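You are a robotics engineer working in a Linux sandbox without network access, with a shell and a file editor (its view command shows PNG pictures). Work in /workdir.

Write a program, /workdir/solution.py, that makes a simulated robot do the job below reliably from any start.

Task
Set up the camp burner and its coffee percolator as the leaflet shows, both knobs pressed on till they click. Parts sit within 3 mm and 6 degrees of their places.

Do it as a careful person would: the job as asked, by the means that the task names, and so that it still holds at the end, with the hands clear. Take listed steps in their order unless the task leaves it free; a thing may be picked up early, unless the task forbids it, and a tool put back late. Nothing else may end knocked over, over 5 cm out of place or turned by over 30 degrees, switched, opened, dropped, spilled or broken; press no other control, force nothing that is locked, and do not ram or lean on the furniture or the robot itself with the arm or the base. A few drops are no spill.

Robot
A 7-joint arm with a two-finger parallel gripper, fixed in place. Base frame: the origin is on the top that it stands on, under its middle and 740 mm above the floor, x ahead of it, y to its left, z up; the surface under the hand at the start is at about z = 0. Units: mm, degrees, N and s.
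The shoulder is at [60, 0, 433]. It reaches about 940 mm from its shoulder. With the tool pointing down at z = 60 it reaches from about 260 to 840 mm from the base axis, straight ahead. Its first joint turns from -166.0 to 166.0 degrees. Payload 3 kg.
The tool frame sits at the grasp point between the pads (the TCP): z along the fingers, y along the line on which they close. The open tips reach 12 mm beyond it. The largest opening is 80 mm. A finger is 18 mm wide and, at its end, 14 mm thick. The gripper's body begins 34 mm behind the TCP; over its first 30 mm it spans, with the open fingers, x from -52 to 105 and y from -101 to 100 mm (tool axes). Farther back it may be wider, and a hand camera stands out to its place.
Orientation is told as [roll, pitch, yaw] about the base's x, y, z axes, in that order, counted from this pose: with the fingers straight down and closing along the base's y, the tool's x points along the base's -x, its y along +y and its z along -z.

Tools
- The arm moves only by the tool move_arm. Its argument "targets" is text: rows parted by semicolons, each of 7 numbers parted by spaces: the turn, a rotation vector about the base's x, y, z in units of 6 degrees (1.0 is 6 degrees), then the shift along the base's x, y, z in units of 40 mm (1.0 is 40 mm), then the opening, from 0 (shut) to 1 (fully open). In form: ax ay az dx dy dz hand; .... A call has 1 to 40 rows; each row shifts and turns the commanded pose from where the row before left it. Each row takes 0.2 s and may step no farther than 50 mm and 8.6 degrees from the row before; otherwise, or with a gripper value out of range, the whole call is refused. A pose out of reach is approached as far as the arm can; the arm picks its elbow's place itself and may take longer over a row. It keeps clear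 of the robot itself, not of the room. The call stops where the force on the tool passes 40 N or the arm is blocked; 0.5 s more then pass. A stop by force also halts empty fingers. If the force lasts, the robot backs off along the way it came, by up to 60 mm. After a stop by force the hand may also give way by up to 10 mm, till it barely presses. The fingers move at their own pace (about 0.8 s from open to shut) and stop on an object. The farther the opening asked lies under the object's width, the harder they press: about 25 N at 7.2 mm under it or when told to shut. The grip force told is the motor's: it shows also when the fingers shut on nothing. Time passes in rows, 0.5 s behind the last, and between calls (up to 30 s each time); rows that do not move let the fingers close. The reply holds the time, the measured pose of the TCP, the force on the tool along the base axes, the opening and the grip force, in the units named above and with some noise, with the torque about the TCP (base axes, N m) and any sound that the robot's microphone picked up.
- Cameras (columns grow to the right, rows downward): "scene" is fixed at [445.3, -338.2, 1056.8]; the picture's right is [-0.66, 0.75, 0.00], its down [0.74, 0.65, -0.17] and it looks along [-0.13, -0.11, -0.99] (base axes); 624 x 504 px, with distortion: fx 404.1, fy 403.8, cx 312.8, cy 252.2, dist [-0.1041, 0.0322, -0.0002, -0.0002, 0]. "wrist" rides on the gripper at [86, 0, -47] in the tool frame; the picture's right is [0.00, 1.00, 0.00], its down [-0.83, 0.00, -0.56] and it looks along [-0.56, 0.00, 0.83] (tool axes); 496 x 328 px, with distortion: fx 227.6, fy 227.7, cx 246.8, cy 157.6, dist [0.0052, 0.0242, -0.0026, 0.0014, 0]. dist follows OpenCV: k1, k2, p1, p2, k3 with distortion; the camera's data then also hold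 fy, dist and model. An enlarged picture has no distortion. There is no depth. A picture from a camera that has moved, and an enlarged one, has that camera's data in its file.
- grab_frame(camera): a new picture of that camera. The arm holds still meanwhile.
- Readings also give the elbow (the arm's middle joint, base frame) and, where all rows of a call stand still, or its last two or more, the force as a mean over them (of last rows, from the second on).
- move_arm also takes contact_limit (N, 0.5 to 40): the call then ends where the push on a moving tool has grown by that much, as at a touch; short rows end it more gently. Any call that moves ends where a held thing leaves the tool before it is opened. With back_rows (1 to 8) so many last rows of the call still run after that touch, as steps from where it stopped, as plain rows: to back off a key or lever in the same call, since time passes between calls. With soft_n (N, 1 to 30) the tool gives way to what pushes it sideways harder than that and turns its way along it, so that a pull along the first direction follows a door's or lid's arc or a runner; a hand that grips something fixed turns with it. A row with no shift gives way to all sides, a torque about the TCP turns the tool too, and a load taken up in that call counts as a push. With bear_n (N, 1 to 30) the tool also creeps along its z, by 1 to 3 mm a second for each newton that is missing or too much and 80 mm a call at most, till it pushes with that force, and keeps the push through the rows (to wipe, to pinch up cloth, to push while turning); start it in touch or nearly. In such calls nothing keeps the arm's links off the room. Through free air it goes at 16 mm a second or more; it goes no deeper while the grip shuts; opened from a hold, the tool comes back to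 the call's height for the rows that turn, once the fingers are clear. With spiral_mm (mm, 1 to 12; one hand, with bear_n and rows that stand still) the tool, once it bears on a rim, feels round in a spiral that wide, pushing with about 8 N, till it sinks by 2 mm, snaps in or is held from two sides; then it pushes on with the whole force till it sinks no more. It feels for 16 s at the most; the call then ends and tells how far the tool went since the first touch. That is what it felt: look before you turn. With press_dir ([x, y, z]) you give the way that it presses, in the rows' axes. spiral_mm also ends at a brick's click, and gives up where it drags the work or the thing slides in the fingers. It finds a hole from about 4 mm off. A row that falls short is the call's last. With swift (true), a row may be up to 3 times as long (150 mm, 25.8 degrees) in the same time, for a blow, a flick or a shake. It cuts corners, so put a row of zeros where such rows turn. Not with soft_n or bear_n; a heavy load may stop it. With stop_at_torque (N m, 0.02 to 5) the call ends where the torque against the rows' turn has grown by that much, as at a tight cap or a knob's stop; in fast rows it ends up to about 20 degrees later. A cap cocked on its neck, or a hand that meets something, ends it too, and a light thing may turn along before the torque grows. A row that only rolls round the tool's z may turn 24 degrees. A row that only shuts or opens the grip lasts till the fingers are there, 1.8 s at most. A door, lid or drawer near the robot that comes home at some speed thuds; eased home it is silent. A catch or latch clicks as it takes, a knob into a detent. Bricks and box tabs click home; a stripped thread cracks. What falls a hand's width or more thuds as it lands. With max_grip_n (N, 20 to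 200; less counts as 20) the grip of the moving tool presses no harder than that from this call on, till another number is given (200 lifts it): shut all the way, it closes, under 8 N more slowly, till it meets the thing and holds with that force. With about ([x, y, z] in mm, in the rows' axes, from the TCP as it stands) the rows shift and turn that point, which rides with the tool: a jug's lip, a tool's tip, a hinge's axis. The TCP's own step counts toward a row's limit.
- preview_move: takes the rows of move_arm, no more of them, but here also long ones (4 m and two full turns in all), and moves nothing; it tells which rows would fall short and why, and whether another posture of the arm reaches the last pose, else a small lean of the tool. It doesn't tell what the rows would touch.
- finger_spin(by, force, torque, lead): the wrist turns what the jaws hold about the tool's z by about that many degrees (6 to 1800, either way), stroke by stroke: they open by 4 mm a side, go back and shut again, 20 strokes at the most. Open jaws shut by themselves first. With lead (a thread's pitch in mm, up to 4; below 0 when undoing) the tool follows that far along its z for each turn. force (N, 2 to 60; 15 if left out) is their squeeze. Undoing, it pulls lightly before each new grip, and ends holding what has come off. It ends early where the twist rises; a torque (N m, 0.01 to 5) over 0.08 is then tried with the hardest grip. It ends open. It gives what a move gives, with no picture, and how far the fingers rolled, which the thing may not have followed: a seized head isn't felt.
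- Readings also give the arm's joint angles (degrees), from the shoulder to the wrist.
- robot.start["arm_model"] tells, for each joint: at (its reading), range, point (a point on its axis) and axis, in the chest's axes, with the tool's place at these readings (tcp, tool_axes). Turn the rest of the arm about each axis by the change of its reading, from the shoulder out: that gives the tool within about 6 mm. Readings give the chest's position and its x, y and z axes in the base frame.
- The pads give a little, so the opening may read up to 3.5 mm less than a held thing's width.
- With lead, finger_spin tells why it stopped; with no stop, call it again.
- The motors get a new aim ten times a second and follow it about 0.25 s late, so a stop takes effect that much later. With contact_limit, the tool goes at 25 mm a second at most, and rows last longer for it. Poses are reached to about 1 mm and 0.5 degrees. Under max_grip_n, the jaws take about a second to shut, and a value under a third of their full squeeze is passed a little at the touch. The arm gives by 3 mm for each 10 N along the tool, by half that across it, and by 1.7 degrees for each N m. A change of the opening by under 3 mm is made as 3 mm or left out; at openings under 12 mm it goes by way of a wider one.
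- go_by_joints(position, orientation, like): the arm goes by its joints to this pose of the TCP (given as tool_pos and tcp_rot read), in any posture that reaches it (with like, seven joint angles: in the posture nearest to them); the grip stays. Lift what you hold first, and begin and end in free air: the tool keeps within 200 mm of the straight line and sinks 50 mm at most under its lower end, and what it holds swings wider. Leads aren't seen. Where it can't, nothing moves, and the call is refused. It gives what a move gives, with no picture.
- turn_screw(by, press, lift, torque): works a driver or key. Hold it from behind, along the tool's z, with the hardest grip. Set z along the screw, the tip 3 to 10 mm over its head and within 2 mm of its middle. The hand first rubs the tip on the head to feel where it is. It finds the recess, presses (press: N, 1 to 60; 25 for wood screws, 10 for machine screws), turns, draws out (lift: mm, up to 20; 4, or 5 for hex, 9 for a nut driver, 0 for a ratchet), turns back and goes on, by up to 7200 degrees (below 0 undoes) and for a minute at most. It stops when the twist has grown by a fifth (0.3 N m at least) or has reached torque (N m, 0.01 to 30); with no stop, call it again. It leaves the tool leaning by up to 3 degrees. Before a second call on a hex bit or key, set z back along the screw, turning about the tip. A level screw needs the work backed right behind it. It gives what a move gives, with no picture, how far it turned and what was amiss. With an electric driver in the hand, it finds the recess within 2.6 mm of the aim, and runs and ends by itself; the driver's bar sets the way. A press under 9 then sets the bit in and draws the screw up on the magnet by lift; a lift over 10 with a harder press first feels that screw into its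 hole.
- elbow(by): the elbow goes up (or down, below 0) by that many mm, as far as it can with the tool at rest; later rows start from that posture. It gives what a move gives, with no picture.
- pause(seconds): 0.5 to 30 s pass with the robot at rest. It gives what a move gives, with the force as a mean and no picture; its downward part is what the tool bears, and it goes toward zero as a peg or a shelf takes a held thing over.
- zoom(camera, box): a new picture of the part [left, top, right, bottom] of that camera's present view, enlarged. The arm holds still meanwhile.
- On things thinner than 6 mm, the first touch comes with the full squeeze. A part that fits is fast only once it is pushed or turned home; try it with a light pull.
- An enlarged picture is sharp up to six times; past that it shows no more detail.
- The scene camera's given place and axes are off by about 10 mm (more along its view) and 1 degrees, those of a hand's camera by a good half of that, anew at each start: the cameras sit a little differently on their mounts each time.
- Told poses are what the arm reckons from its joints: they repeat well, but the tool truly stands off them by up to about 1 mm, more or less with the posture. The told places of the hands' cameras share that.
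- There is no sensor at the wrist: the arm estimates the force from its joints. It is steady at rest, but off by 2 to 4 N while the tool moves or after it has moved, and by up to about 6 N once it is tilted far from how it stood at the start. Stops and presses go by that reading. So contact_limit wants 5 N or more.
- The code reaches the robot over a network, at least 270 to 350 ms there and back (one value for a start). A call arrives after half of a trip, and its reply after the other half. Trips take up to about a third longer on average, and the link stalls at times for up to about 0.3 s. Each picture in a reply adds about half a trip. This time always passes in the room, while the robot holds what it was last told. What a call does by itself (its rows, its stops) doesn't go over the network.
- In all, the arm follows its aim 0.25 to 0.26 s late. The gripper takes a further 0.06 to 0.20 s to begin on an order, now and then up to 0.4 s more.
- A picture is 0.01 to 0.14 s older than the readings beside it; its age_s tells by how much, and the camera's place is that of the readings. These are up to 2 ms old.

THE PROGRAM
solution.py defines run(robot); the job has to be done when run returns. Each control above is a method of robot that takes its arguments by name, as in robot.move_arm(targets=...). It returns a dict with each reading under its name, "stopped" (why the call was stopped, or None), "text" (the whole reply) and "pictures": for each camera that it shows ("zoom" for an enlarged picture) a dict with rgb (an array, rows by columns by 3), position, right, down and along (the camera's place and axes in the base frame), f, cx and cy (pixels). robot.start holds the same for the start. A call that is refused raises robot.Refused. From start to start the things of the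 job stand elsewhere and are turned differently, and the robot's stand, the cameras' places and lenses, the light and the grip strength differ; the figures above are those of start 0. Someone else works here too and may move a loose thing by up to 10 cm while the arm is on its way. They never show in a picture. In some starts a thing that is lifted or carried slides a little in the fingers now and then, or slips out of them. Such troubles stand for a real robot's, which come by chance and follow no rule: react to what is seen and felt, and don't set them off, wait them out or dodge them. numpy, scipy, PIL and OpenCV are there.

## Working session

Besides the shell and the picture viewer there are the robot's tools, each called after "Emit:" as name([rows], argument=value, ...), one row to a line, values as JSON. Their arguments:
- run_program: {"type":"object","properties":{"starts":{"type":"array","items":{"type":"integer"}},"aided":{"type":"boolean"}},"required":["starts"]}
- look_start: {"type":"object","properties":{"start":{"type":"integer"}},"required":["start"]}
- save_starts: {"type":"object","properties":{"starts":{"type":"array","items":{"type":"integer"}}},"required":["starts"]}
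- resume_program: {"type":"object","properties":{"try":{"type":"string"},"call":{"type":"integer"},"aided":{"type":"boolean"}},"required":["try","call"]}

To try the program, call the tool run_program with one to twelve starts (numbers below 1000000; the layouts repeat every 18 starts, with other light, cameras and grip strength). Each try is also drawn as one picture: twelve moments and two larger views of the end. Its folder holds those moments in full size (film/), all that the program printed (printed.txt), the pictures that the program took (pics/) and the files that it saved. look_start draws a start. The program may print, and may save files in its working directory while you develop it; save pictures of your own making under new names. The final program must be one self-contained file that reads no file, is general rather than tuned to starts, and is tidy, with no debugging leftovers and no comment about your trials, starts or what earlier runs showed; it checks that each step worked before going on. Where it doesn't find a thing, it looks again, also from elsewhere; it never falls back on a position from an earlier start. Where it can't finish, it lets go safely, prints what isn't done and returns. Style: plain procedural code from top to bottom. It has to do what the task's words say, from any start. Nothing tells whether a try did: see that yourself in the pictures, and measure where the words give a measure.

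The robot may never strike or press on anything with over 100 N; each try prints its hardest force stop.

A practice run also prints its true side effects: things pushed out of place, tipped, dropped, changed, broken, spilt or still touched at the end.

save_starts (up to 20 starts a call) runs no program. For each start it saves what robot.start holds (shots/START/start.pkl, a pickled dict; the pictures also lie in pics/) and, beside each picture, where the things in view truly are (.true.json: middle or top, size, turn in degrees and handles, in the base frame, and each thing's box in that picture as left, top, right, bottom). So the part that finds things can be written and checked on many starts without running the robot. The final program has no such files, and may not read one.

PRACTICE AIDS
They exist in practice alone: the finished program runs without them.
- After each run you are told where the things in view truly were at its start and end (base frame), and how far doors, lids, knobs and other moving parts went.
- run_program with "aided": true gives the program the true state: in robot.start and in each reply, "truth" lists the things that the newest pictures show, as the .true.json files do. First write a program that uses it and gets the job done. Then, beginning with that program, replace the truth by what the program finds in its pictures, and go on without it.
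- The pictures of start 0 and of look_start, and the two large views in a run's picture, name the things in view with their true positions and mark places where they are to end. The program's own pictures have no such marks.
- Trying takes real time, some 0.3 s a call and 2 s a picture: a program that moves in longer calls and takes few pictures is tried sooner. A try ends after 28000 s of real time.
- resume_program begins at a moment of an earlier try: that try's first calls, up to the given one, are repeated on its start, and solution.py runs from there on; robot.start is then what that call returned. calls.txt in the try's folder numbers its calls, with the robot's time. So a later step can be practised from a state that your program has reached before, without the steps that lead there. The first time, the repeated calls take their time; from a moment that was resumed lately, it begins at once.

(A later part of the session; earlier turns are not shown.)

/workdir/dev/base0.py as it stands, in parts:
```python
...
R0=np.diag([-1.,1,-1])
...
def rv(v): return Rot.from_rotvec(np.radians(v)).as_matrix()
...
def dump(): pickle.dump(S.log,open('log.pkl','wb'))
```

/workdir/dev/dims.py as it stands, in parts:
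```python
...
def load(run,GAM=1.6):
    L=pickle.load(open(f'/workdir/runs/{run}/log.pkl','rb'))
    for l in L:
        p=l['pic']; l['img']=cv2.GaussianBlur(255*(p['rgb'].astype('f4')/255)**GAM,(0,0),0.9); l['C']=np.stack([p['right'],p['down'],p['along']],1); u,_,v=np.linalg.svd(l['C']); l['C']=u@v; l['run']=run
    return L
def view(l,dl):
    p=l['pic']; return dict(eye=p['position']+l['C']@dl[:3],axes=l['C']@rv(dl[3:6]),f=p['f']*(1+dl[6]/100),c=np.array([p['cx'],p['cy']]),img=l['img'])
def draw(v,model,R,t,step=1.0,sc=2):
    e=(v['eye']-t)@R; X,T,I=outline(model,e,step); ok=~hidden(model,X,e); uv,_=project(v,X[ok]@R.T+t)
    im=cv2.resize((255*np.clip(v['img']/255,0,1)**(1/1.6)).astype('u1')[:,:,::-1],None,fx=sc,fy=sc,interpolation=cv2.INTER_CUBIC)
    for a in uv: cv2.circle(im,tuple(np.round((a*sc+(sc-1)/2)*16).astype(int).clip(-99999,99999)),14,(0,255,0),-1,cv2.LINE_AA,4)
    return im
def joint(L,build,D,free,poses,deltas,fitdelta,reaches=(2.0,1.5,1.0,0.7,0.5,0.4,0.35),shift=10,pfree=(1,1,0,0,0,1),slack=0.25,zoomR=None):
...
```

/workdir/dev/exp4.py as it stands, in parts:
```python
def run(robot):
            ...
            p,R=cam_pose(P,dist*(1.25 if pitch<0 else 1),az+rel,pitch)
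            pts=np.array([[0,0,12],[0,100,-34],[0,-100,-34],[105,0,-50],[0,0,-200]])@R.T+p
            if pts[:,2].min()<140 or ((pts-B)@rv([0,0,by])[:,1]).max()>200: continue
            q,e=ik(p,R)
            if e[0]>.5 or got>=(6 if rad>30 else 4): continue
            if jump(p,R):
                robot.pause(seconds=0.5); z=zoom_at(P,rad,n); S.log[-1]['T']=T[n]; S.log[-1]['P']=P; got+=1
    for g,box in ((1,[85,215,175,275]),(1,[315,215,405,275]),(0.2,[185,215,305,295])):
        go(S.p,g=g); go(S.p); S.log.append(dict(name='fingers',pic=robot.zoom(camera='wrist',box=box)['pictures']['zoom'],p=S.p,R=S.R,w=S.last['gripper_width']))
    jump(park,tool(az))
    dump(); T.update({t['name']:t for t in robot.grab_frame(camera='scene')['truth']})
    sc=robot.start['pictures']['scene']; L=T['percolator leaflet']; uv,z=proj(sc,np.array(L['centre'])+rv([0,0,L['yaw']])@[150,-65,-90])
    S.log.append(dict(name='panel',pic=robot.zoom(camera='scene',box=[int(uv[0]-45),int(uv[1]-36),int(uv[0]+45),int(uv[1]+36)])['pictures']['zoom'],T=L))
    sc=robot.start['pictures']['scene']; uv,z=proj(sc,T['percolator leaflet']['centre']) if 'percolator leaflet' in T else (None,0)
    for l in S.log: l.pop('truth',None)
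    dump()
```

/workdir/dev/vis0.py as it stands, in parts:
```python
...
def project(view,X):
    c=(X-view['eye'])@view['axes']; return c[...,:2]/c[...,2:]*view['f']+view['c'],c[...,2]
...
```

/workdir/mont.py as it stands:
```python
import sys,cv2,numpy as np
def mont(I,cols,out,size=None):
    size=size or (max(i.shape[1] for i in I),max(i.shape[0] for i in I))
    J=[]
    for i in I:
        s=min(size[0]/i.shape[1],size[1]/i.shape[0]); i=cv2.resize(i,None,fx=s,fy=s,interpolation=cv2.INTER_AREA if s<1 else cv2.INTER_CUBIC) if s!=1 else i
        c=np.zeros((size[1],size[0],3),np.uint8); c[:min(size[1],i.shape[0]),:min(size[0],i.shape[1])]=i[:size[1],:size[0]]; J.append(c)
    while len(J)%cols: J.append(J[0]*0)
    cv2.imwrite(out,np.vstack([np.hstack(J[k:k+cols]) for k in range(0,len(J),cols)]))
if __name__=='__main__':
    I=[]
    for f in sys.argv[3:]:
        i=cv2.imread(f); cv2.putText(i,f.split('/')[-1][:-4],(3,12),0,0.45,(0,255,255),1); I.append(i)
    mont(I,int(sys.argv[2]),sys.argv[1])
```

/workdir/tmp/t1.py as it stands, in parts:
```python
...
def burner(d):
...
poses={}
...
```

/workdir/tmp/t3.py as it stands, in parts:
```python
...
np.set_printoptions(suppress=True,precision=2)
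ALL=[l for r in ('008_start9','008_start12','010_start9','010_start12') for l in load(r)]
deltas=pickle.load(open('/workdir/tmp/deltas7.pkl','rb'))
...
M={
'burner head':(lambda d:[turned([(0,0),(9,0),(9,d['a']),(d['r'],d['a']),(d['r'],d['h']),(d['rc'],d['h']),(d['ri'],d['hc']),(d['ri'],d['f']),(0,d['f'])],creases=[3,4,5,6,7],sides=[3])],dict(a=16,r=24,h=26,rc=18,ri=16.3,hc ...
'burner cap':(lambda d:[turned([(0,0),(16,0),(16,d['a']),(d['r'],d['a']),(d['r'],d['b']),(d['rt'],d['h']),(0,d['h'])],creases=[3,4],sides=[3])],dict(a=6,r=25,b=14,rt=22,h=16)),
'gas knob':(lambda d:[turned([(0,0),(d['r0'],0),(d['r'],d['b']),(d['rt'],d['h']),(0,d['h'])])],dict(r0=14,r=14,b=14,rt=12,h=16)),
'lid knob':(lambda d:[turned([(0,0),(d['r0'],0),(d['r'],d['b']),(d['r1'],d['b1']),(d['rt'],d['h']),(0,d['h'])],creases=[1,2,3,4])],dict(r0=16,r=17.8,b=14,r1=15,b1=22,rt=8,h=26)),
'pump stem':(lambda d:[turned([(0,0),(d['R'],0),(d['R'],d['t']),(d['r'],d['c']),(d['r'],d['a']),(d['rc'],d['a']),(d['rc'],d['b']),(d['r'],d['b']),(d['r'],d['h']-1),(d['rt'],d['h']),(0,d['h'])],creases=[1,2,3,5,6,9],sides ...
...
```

View /workdir/tmp/a.png

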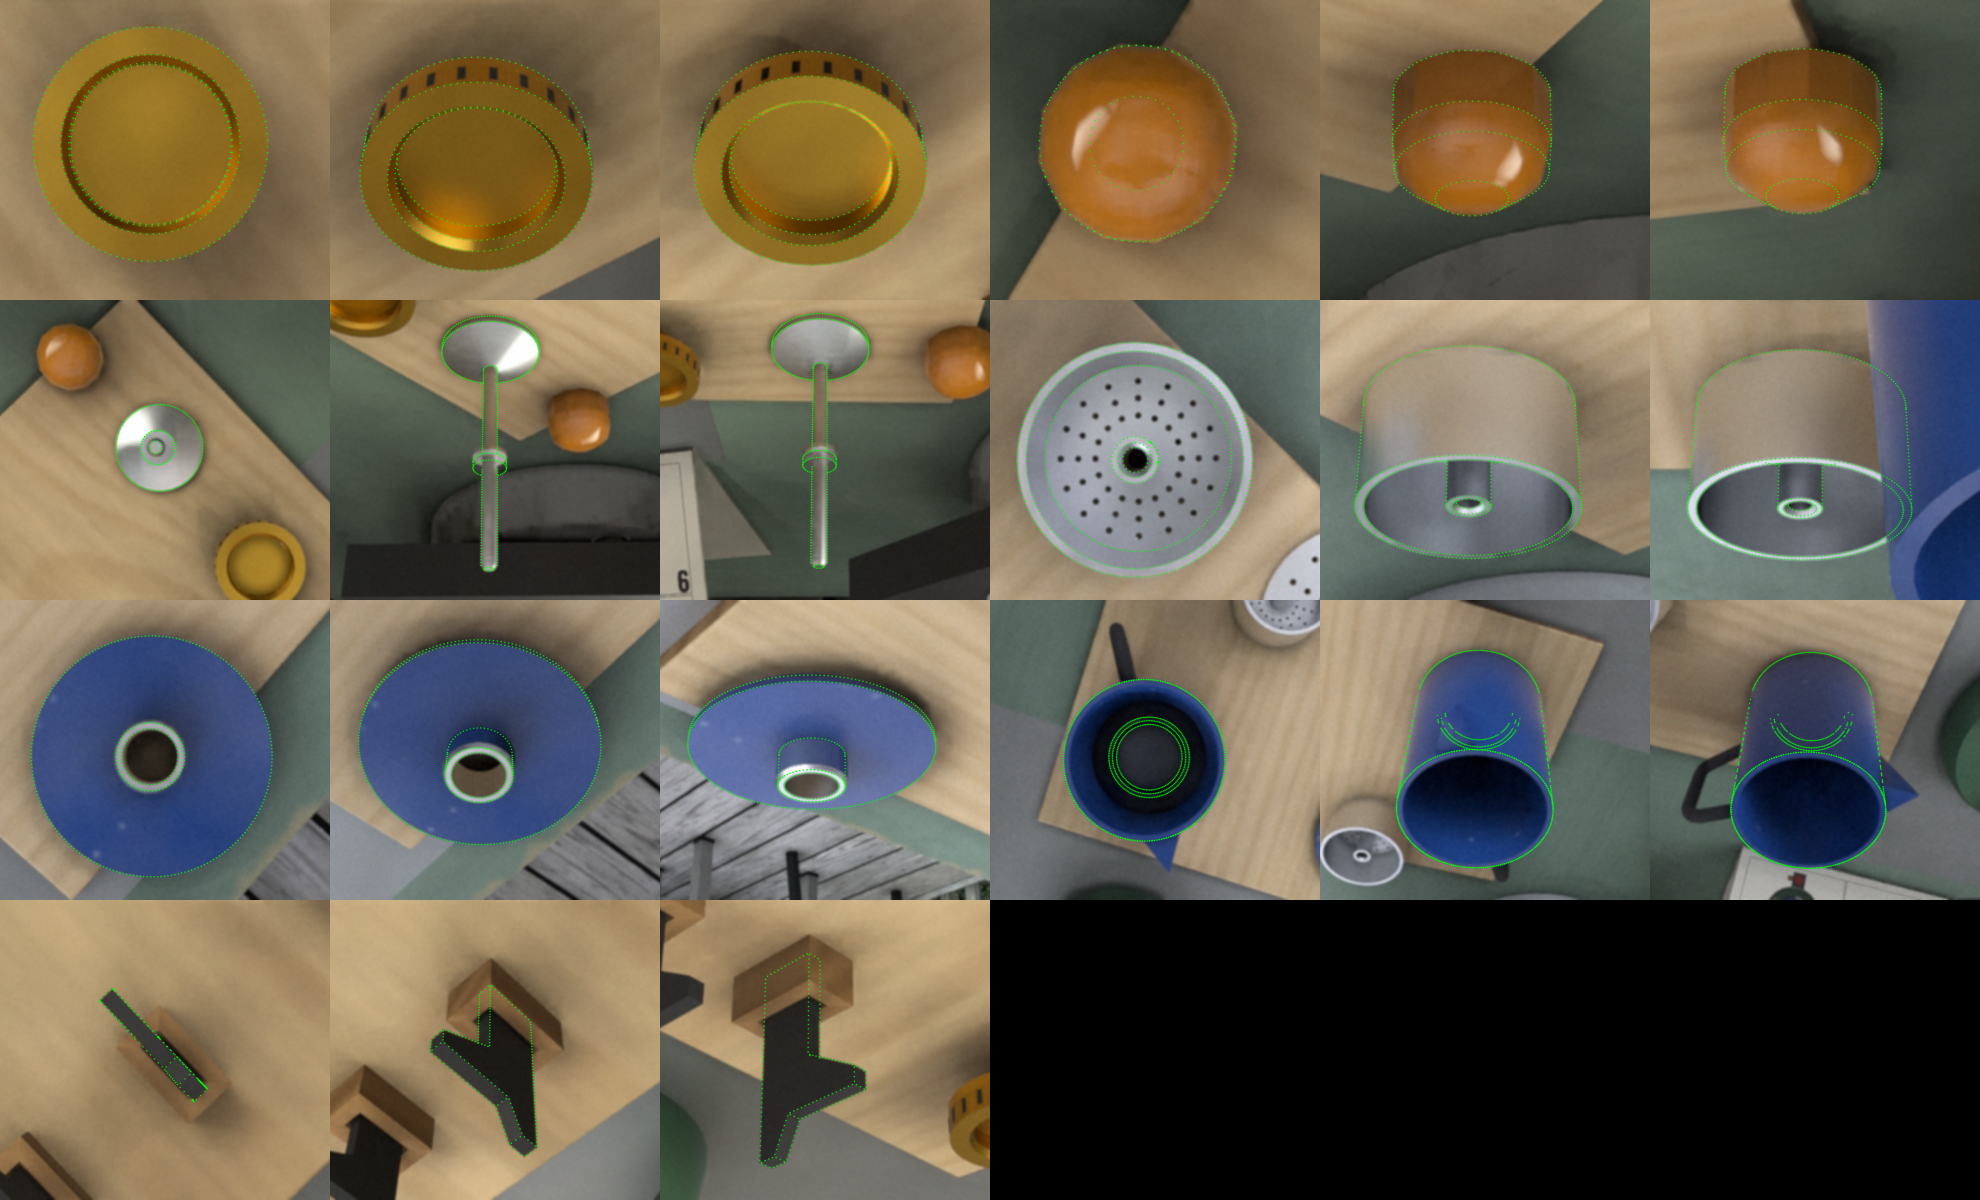

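```bash
cd /workdir; export OMP_NUM_THREADS=1 OPENBLAS_NUM_THREADS=1; cat > tmp/t4.py <<'E'
import sys; sys.path.insert(0,'/workdir/dev')
exec(open('/workdir/tmp/t1.py').read().split('poses={}')[0])
D=dict(r0=72,r1=72,h1=10,rt=66,ht=32,ro=14,hr=48,rc=10.75,ri=9.45,ch=1.5,vb=24,vr=7,vc=26,sr=2.4,st=36,vy=90,sx=51,sa=12,sb=6.5,hs=48,ia=8.46,ib=2.46,c2=1.38,c3=2.2)
L3=load('005_start3'); run='005_start3'; R=rv([0,0,95]); poses={run:(R,np.array([142,-489,0.])+R@[0,18,0])}; dl={run:np.zeros(7)}
joint([l for l in L3 if l['name']=='camp burner'],lambda d:burner(d)[1:],D,[],poses,dl,1,reaches=(3,3,2,2,1.5,1.2,1,1,1,.7,.7,.7,.5,.5,.5,.4,.4,.35,.35),shift=15,slack=.4); print(dl,poses[run][1])
exec(open('/workdir/tmp/t3.py').read().split('I=[]')[0]); deltas.update(dl); pickle.dump(deltas,open('/workdir/tmp/deltas7.pkl','wb'))
I=[]
M['coffee pot'][1].update(R0=47.5,R=43,Rc=41.3,Ri=40,c=1.5,Rf=44.5,w2=31,w1=28,w0=25.7,wh=9,f=3)
for name,P,fix in [('burner cap',(139,-809,8),('h','r')),('gas knob',(228,-806,8),('h',)),('spreader plate',(283,-199,8),()),('pot lid',(292,-329,8),()),('coffee pot',(116+11.5*.47,-297-11.5*.88,8),()),('pump stem',(93,-638,8),())]:
    build,D=M[name]; L=[l for l in L3 if l['name']==name]; poses={run:(np.eye(3),np.array(P,float))}
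    D,V=joint(L,build,{k:float(v) for k,v in D.items()},[k for k in D if k not in fix],poses,deltas,0,reaches=(1.5,1,1,1,.7,.7,.7,.5,.5,.5,.4,.4),shift=3,slack=.3,pfree=(1,1,0,0,0,0)); print(name,poses[run][1])
    for i in range(len(L)): I.append(draw(V[i],build(D),*poses[run],step=1.6)[:,140:-140])
for r in ('010_start9','010_start12'):
    l=[l for l in pickle.load(open(f'/workdir/runs/{r}/log.pkl','rb')) if l['name']=='panel'][0]; p=l['pic']; A=rv([0,0,l['T']['yaw']]); s=4
    a,b=np.meshgrid(np.arange(-70,70,1/s),np.arange(-60,60,1/s)); up=np.array([0,np.sin(np.radians(30)),np.cos(np.radians(30))])
    X=np.array(l['T']['centre'])+(np.array([150,-62,-75])+a[...,None]*[1,0,0]-b[...,None]*up)@A.T; d=X-p['position']; z=d@p['along']
    I.append(cv2.remap(p['rgb'],(p['cx']+p['f']*(d@p['right'])/z).astype('f4'),(p['cy']+p['f']*(d@p['down'])/z).astype('f4'),2)[:,:,::-1].copy())
mont(I,4,'/workdir/tmp/a.png',(470,420))
E
python3 tmp/t4.py | sed "s/'//g" | grep -v 'edge q\|slack'
```

```text
{r0: 72.0, r1: 72.0, h1: 10.0, rt: 66.0, ht: 32.0, ro: 14.0, hr: 48.0, rc: 10.75, ri: 9.45, ch: 1.5, vb: 24.0, vr: 7.0, vc: 26.0, sr: 2.4, st: 36.0, vy: 90.0, sx: 51.0, sa: 12.0, sb: 6.5, hs: 48.0, ia: 8.46, ib: 2.46, c2: 1.38, c3: 2.2}
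{005_start3: array([  2.03,  -2.4 , -10.08,  -0.56,   0.6 ,  -0.35,   0.  ])} [ 124.95 -490.58    0.  ]
{a: 5.65, r: 25.0, b: 13.7, rt: 22.0, h: 16.0}
burner cap [ 138.82 -809.09    8.  ]
{r0: 13.94, r: 13.97, b: 13.96, rt: 11.98, h: 16.0}
gas knob [ 228.02 -806.65    8.  ]
{hr: 3.88, R: 34.86, f: 2.54, t: 8.47, ht: 11.97, tc: 5.44, c: 1.69}
spreader plate [ 282.87 -198.17    8.  ]
{hr: 9.78, R: 44.81, a: 9.0, f: 9.0, f2: 7.93, t: 12.0, hc2: 22.59, ht: 22.56, tc: 12.01}
pot lid [ 292.5  -328.86    8.  ]
{R0: 47.12, R: 42.76, h: 120.66, Rc: 41.2, Ri: 39.89, c: 1.03, Rf: 44.5, f: 3.48, w2: 30.77, w1: 28.17, w0: 25.68, wh: 10.74}
coffee pot [ 120.84 -306.55    8.  ]
{R: 25.29, t: 0.0, r: 3.45, c: 9.98, a: 65.36, b: 69.45, rc: 8.36, h: 118.9, rt: 3.08}
pump stem [  90.76 -637.97    8.  ]
```

View /workdir/tmp/a.png

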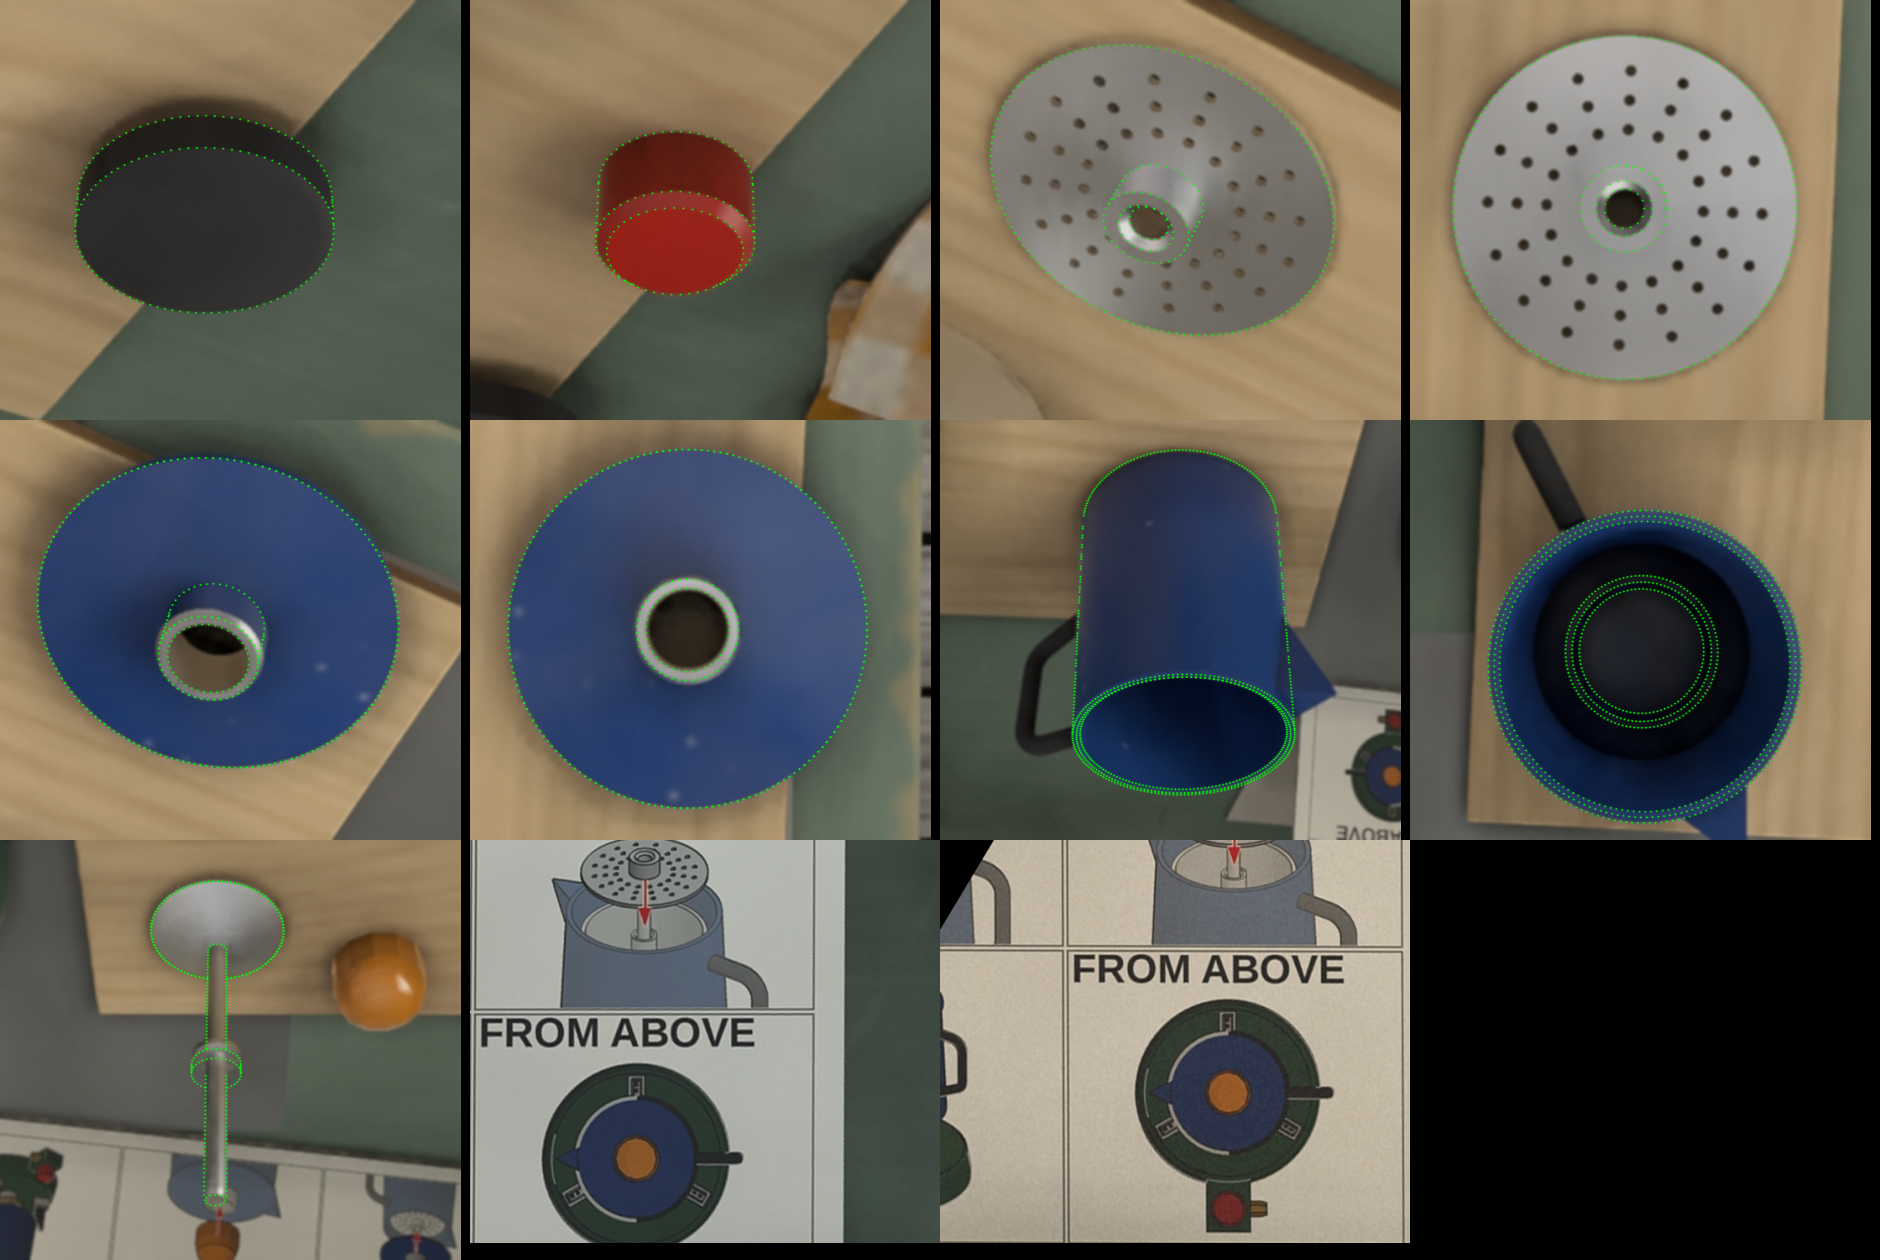

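```bash
cd /workdir; export OMP_NUM_THREADS=1 OPENBLAS_NUM_THREADS=1
cat > tmp/t5.py <<'E'
import sys,json; sys.path.insert(0,'/workdir/dev')
from dims import *
def grid(im,rng,s,st):
    for v in range(-600,600,st):
        x=int((v-rng[0])*s); y=int((v-rng[2])*s); ov=im.copy(); cv2.line(ov,(x,0),(x,2000),(0,255,0),1); cv2.line(ov,(0,y),(2000,y),(0,255,0),1); im=cv2.addWeighted(ov,.3,im,.7,0)
        if v%(2*st)==0: cv2.putText(im,str(v),(x,10),0,.35,(0,0,255)); cv2.putText(im,str(v),(0,y),0,.35,(0,0,255))
    return im
def samp(p,X):
    d=X-p['position']; c=np.stack([d@p['right'],d@p['down'],d@p['along']],-1); K=np.array([[p['f'],0,p['cx']],[0,p.get('fy',p['f']),p['cy']],[0,0,1.]])
    uv=cv2.projectPoints(c.reshape(-1,3),np.zeros(3),np.zeros(3),K,p.get('dist',np.zeros(5)))[0].reshape(X.shape[:2]+(2,)).astype('f4'); return cv2.remap(p['rgb'],uv[...,0],uv[...,1],2)[:,:,::-1].copy()
def plane(o,u,v,rng,s): a,b=np.meshgrid(np.arange(rng[0],rng[1],1/s),np.arange(rng[2],rng[3],1/s)); return np.array(o)+a[...,None]*u+b[...,None]*v
I=[]; E=np.eye(3)
for s in (5,15,13):
    p=pickle.load(open(f'/workdir/shots/{s}/start.pkl','rb'))['pictures']['scene']; r=(-200,250,-225,225); I.append(grid(samp(p,plane([0,0,100],E[0],E[1],r,1.1)),r,1.1,25))
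for s in (15,6):
    p=pickle.load(open(f'/workdir/shots/{s}/start.pkl','rb'))['pictures']['scene']
    T=[t for t in json.load(open(f'/workdir/shots/{s}/pics/000_scene.true.json'))['things'] if 'leaf' in t['name']]
    if T: A=rv([0,0,T[0]['yaw']]); r=(-250,250,-60,400); I.append(grid(samp(p,plane(np.array(T[0]['centre'])+A@[0,-96,-133],A[:,0],A@[0,.5,.866],r,1)),r,1,25))
deltas=pickle.load(open('/workdir/tmp/deltas7.pkl','rb'))
l=[l for l in load('005_start3') if l['name']=='coffee pot'][0]; v=view(l,deltas['005_start3']); r=(-75,95,-140,15)
uv=project(v,plane([120.84,-306.55,8],rv([0,0,118])[:,0],-E[2],r,3))[0].astype('f4'); I.append(grid(cv2.remap(l['pic']['rgb'],uv[...,0],uv[...,1],2)[:,:,::-1].copy(),r,3,10))
l=[l for l in load('008_start12') if l['name']=='pump stem'][3]; I.append(l['pic']['rgb'][:,:,::-1])
mont(I,3,'/workdir/tmp/a.png',(510,495))
E
python3 tmp/t5.py
```

```text
(no output)
```

View /workdir/tmp/a.png

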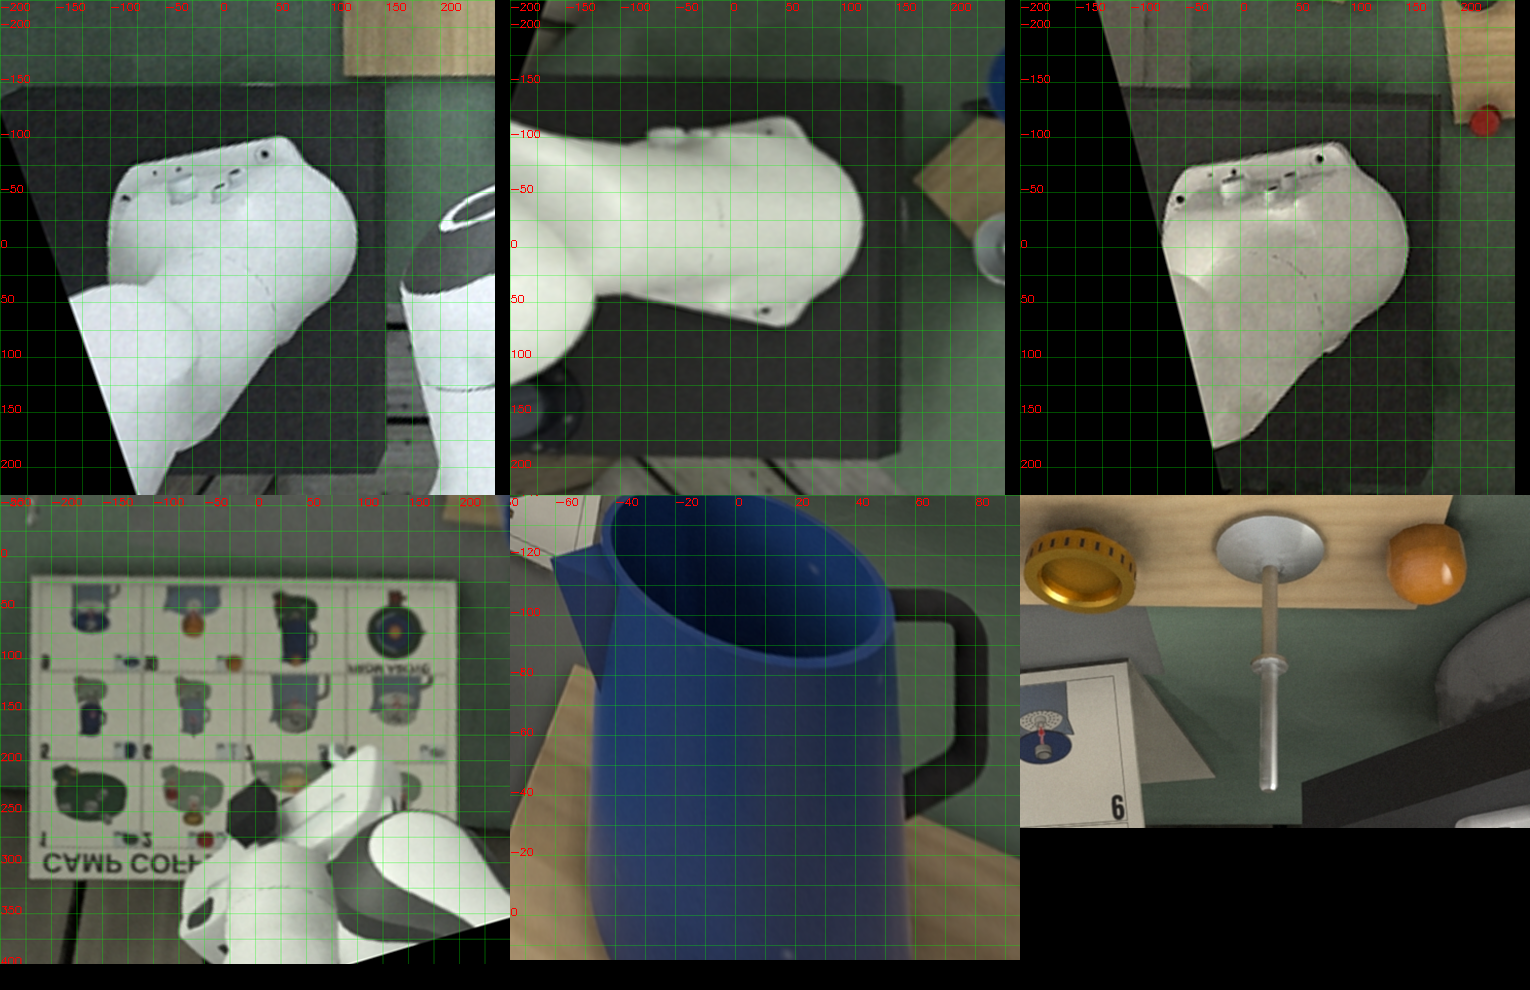

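```bash
cd /workdir; ls; ls dev tmp runs
```

```text
dev
mont.py
pics
runs
shots
solution.py
start0
tmp
tools_sum.py
dev:
base0.py
dims.py
exp1.py
exp2.py
exp3.py
exp4.py
kin0.py
vis0.py

runs:
002_start1
003_start7
004_start7
005_start3
006_start10
007_start1
008_start12
008_start9
009_start17
010_start12
010_start9

tmp:
a.png
b.png
deltas.pkl
deltas7.pkl
k.py
m0.png
m1.png
m2.png
rect.py
sum.txt
t1.py
t2.py
t3.py
t4.py
t5.py
```

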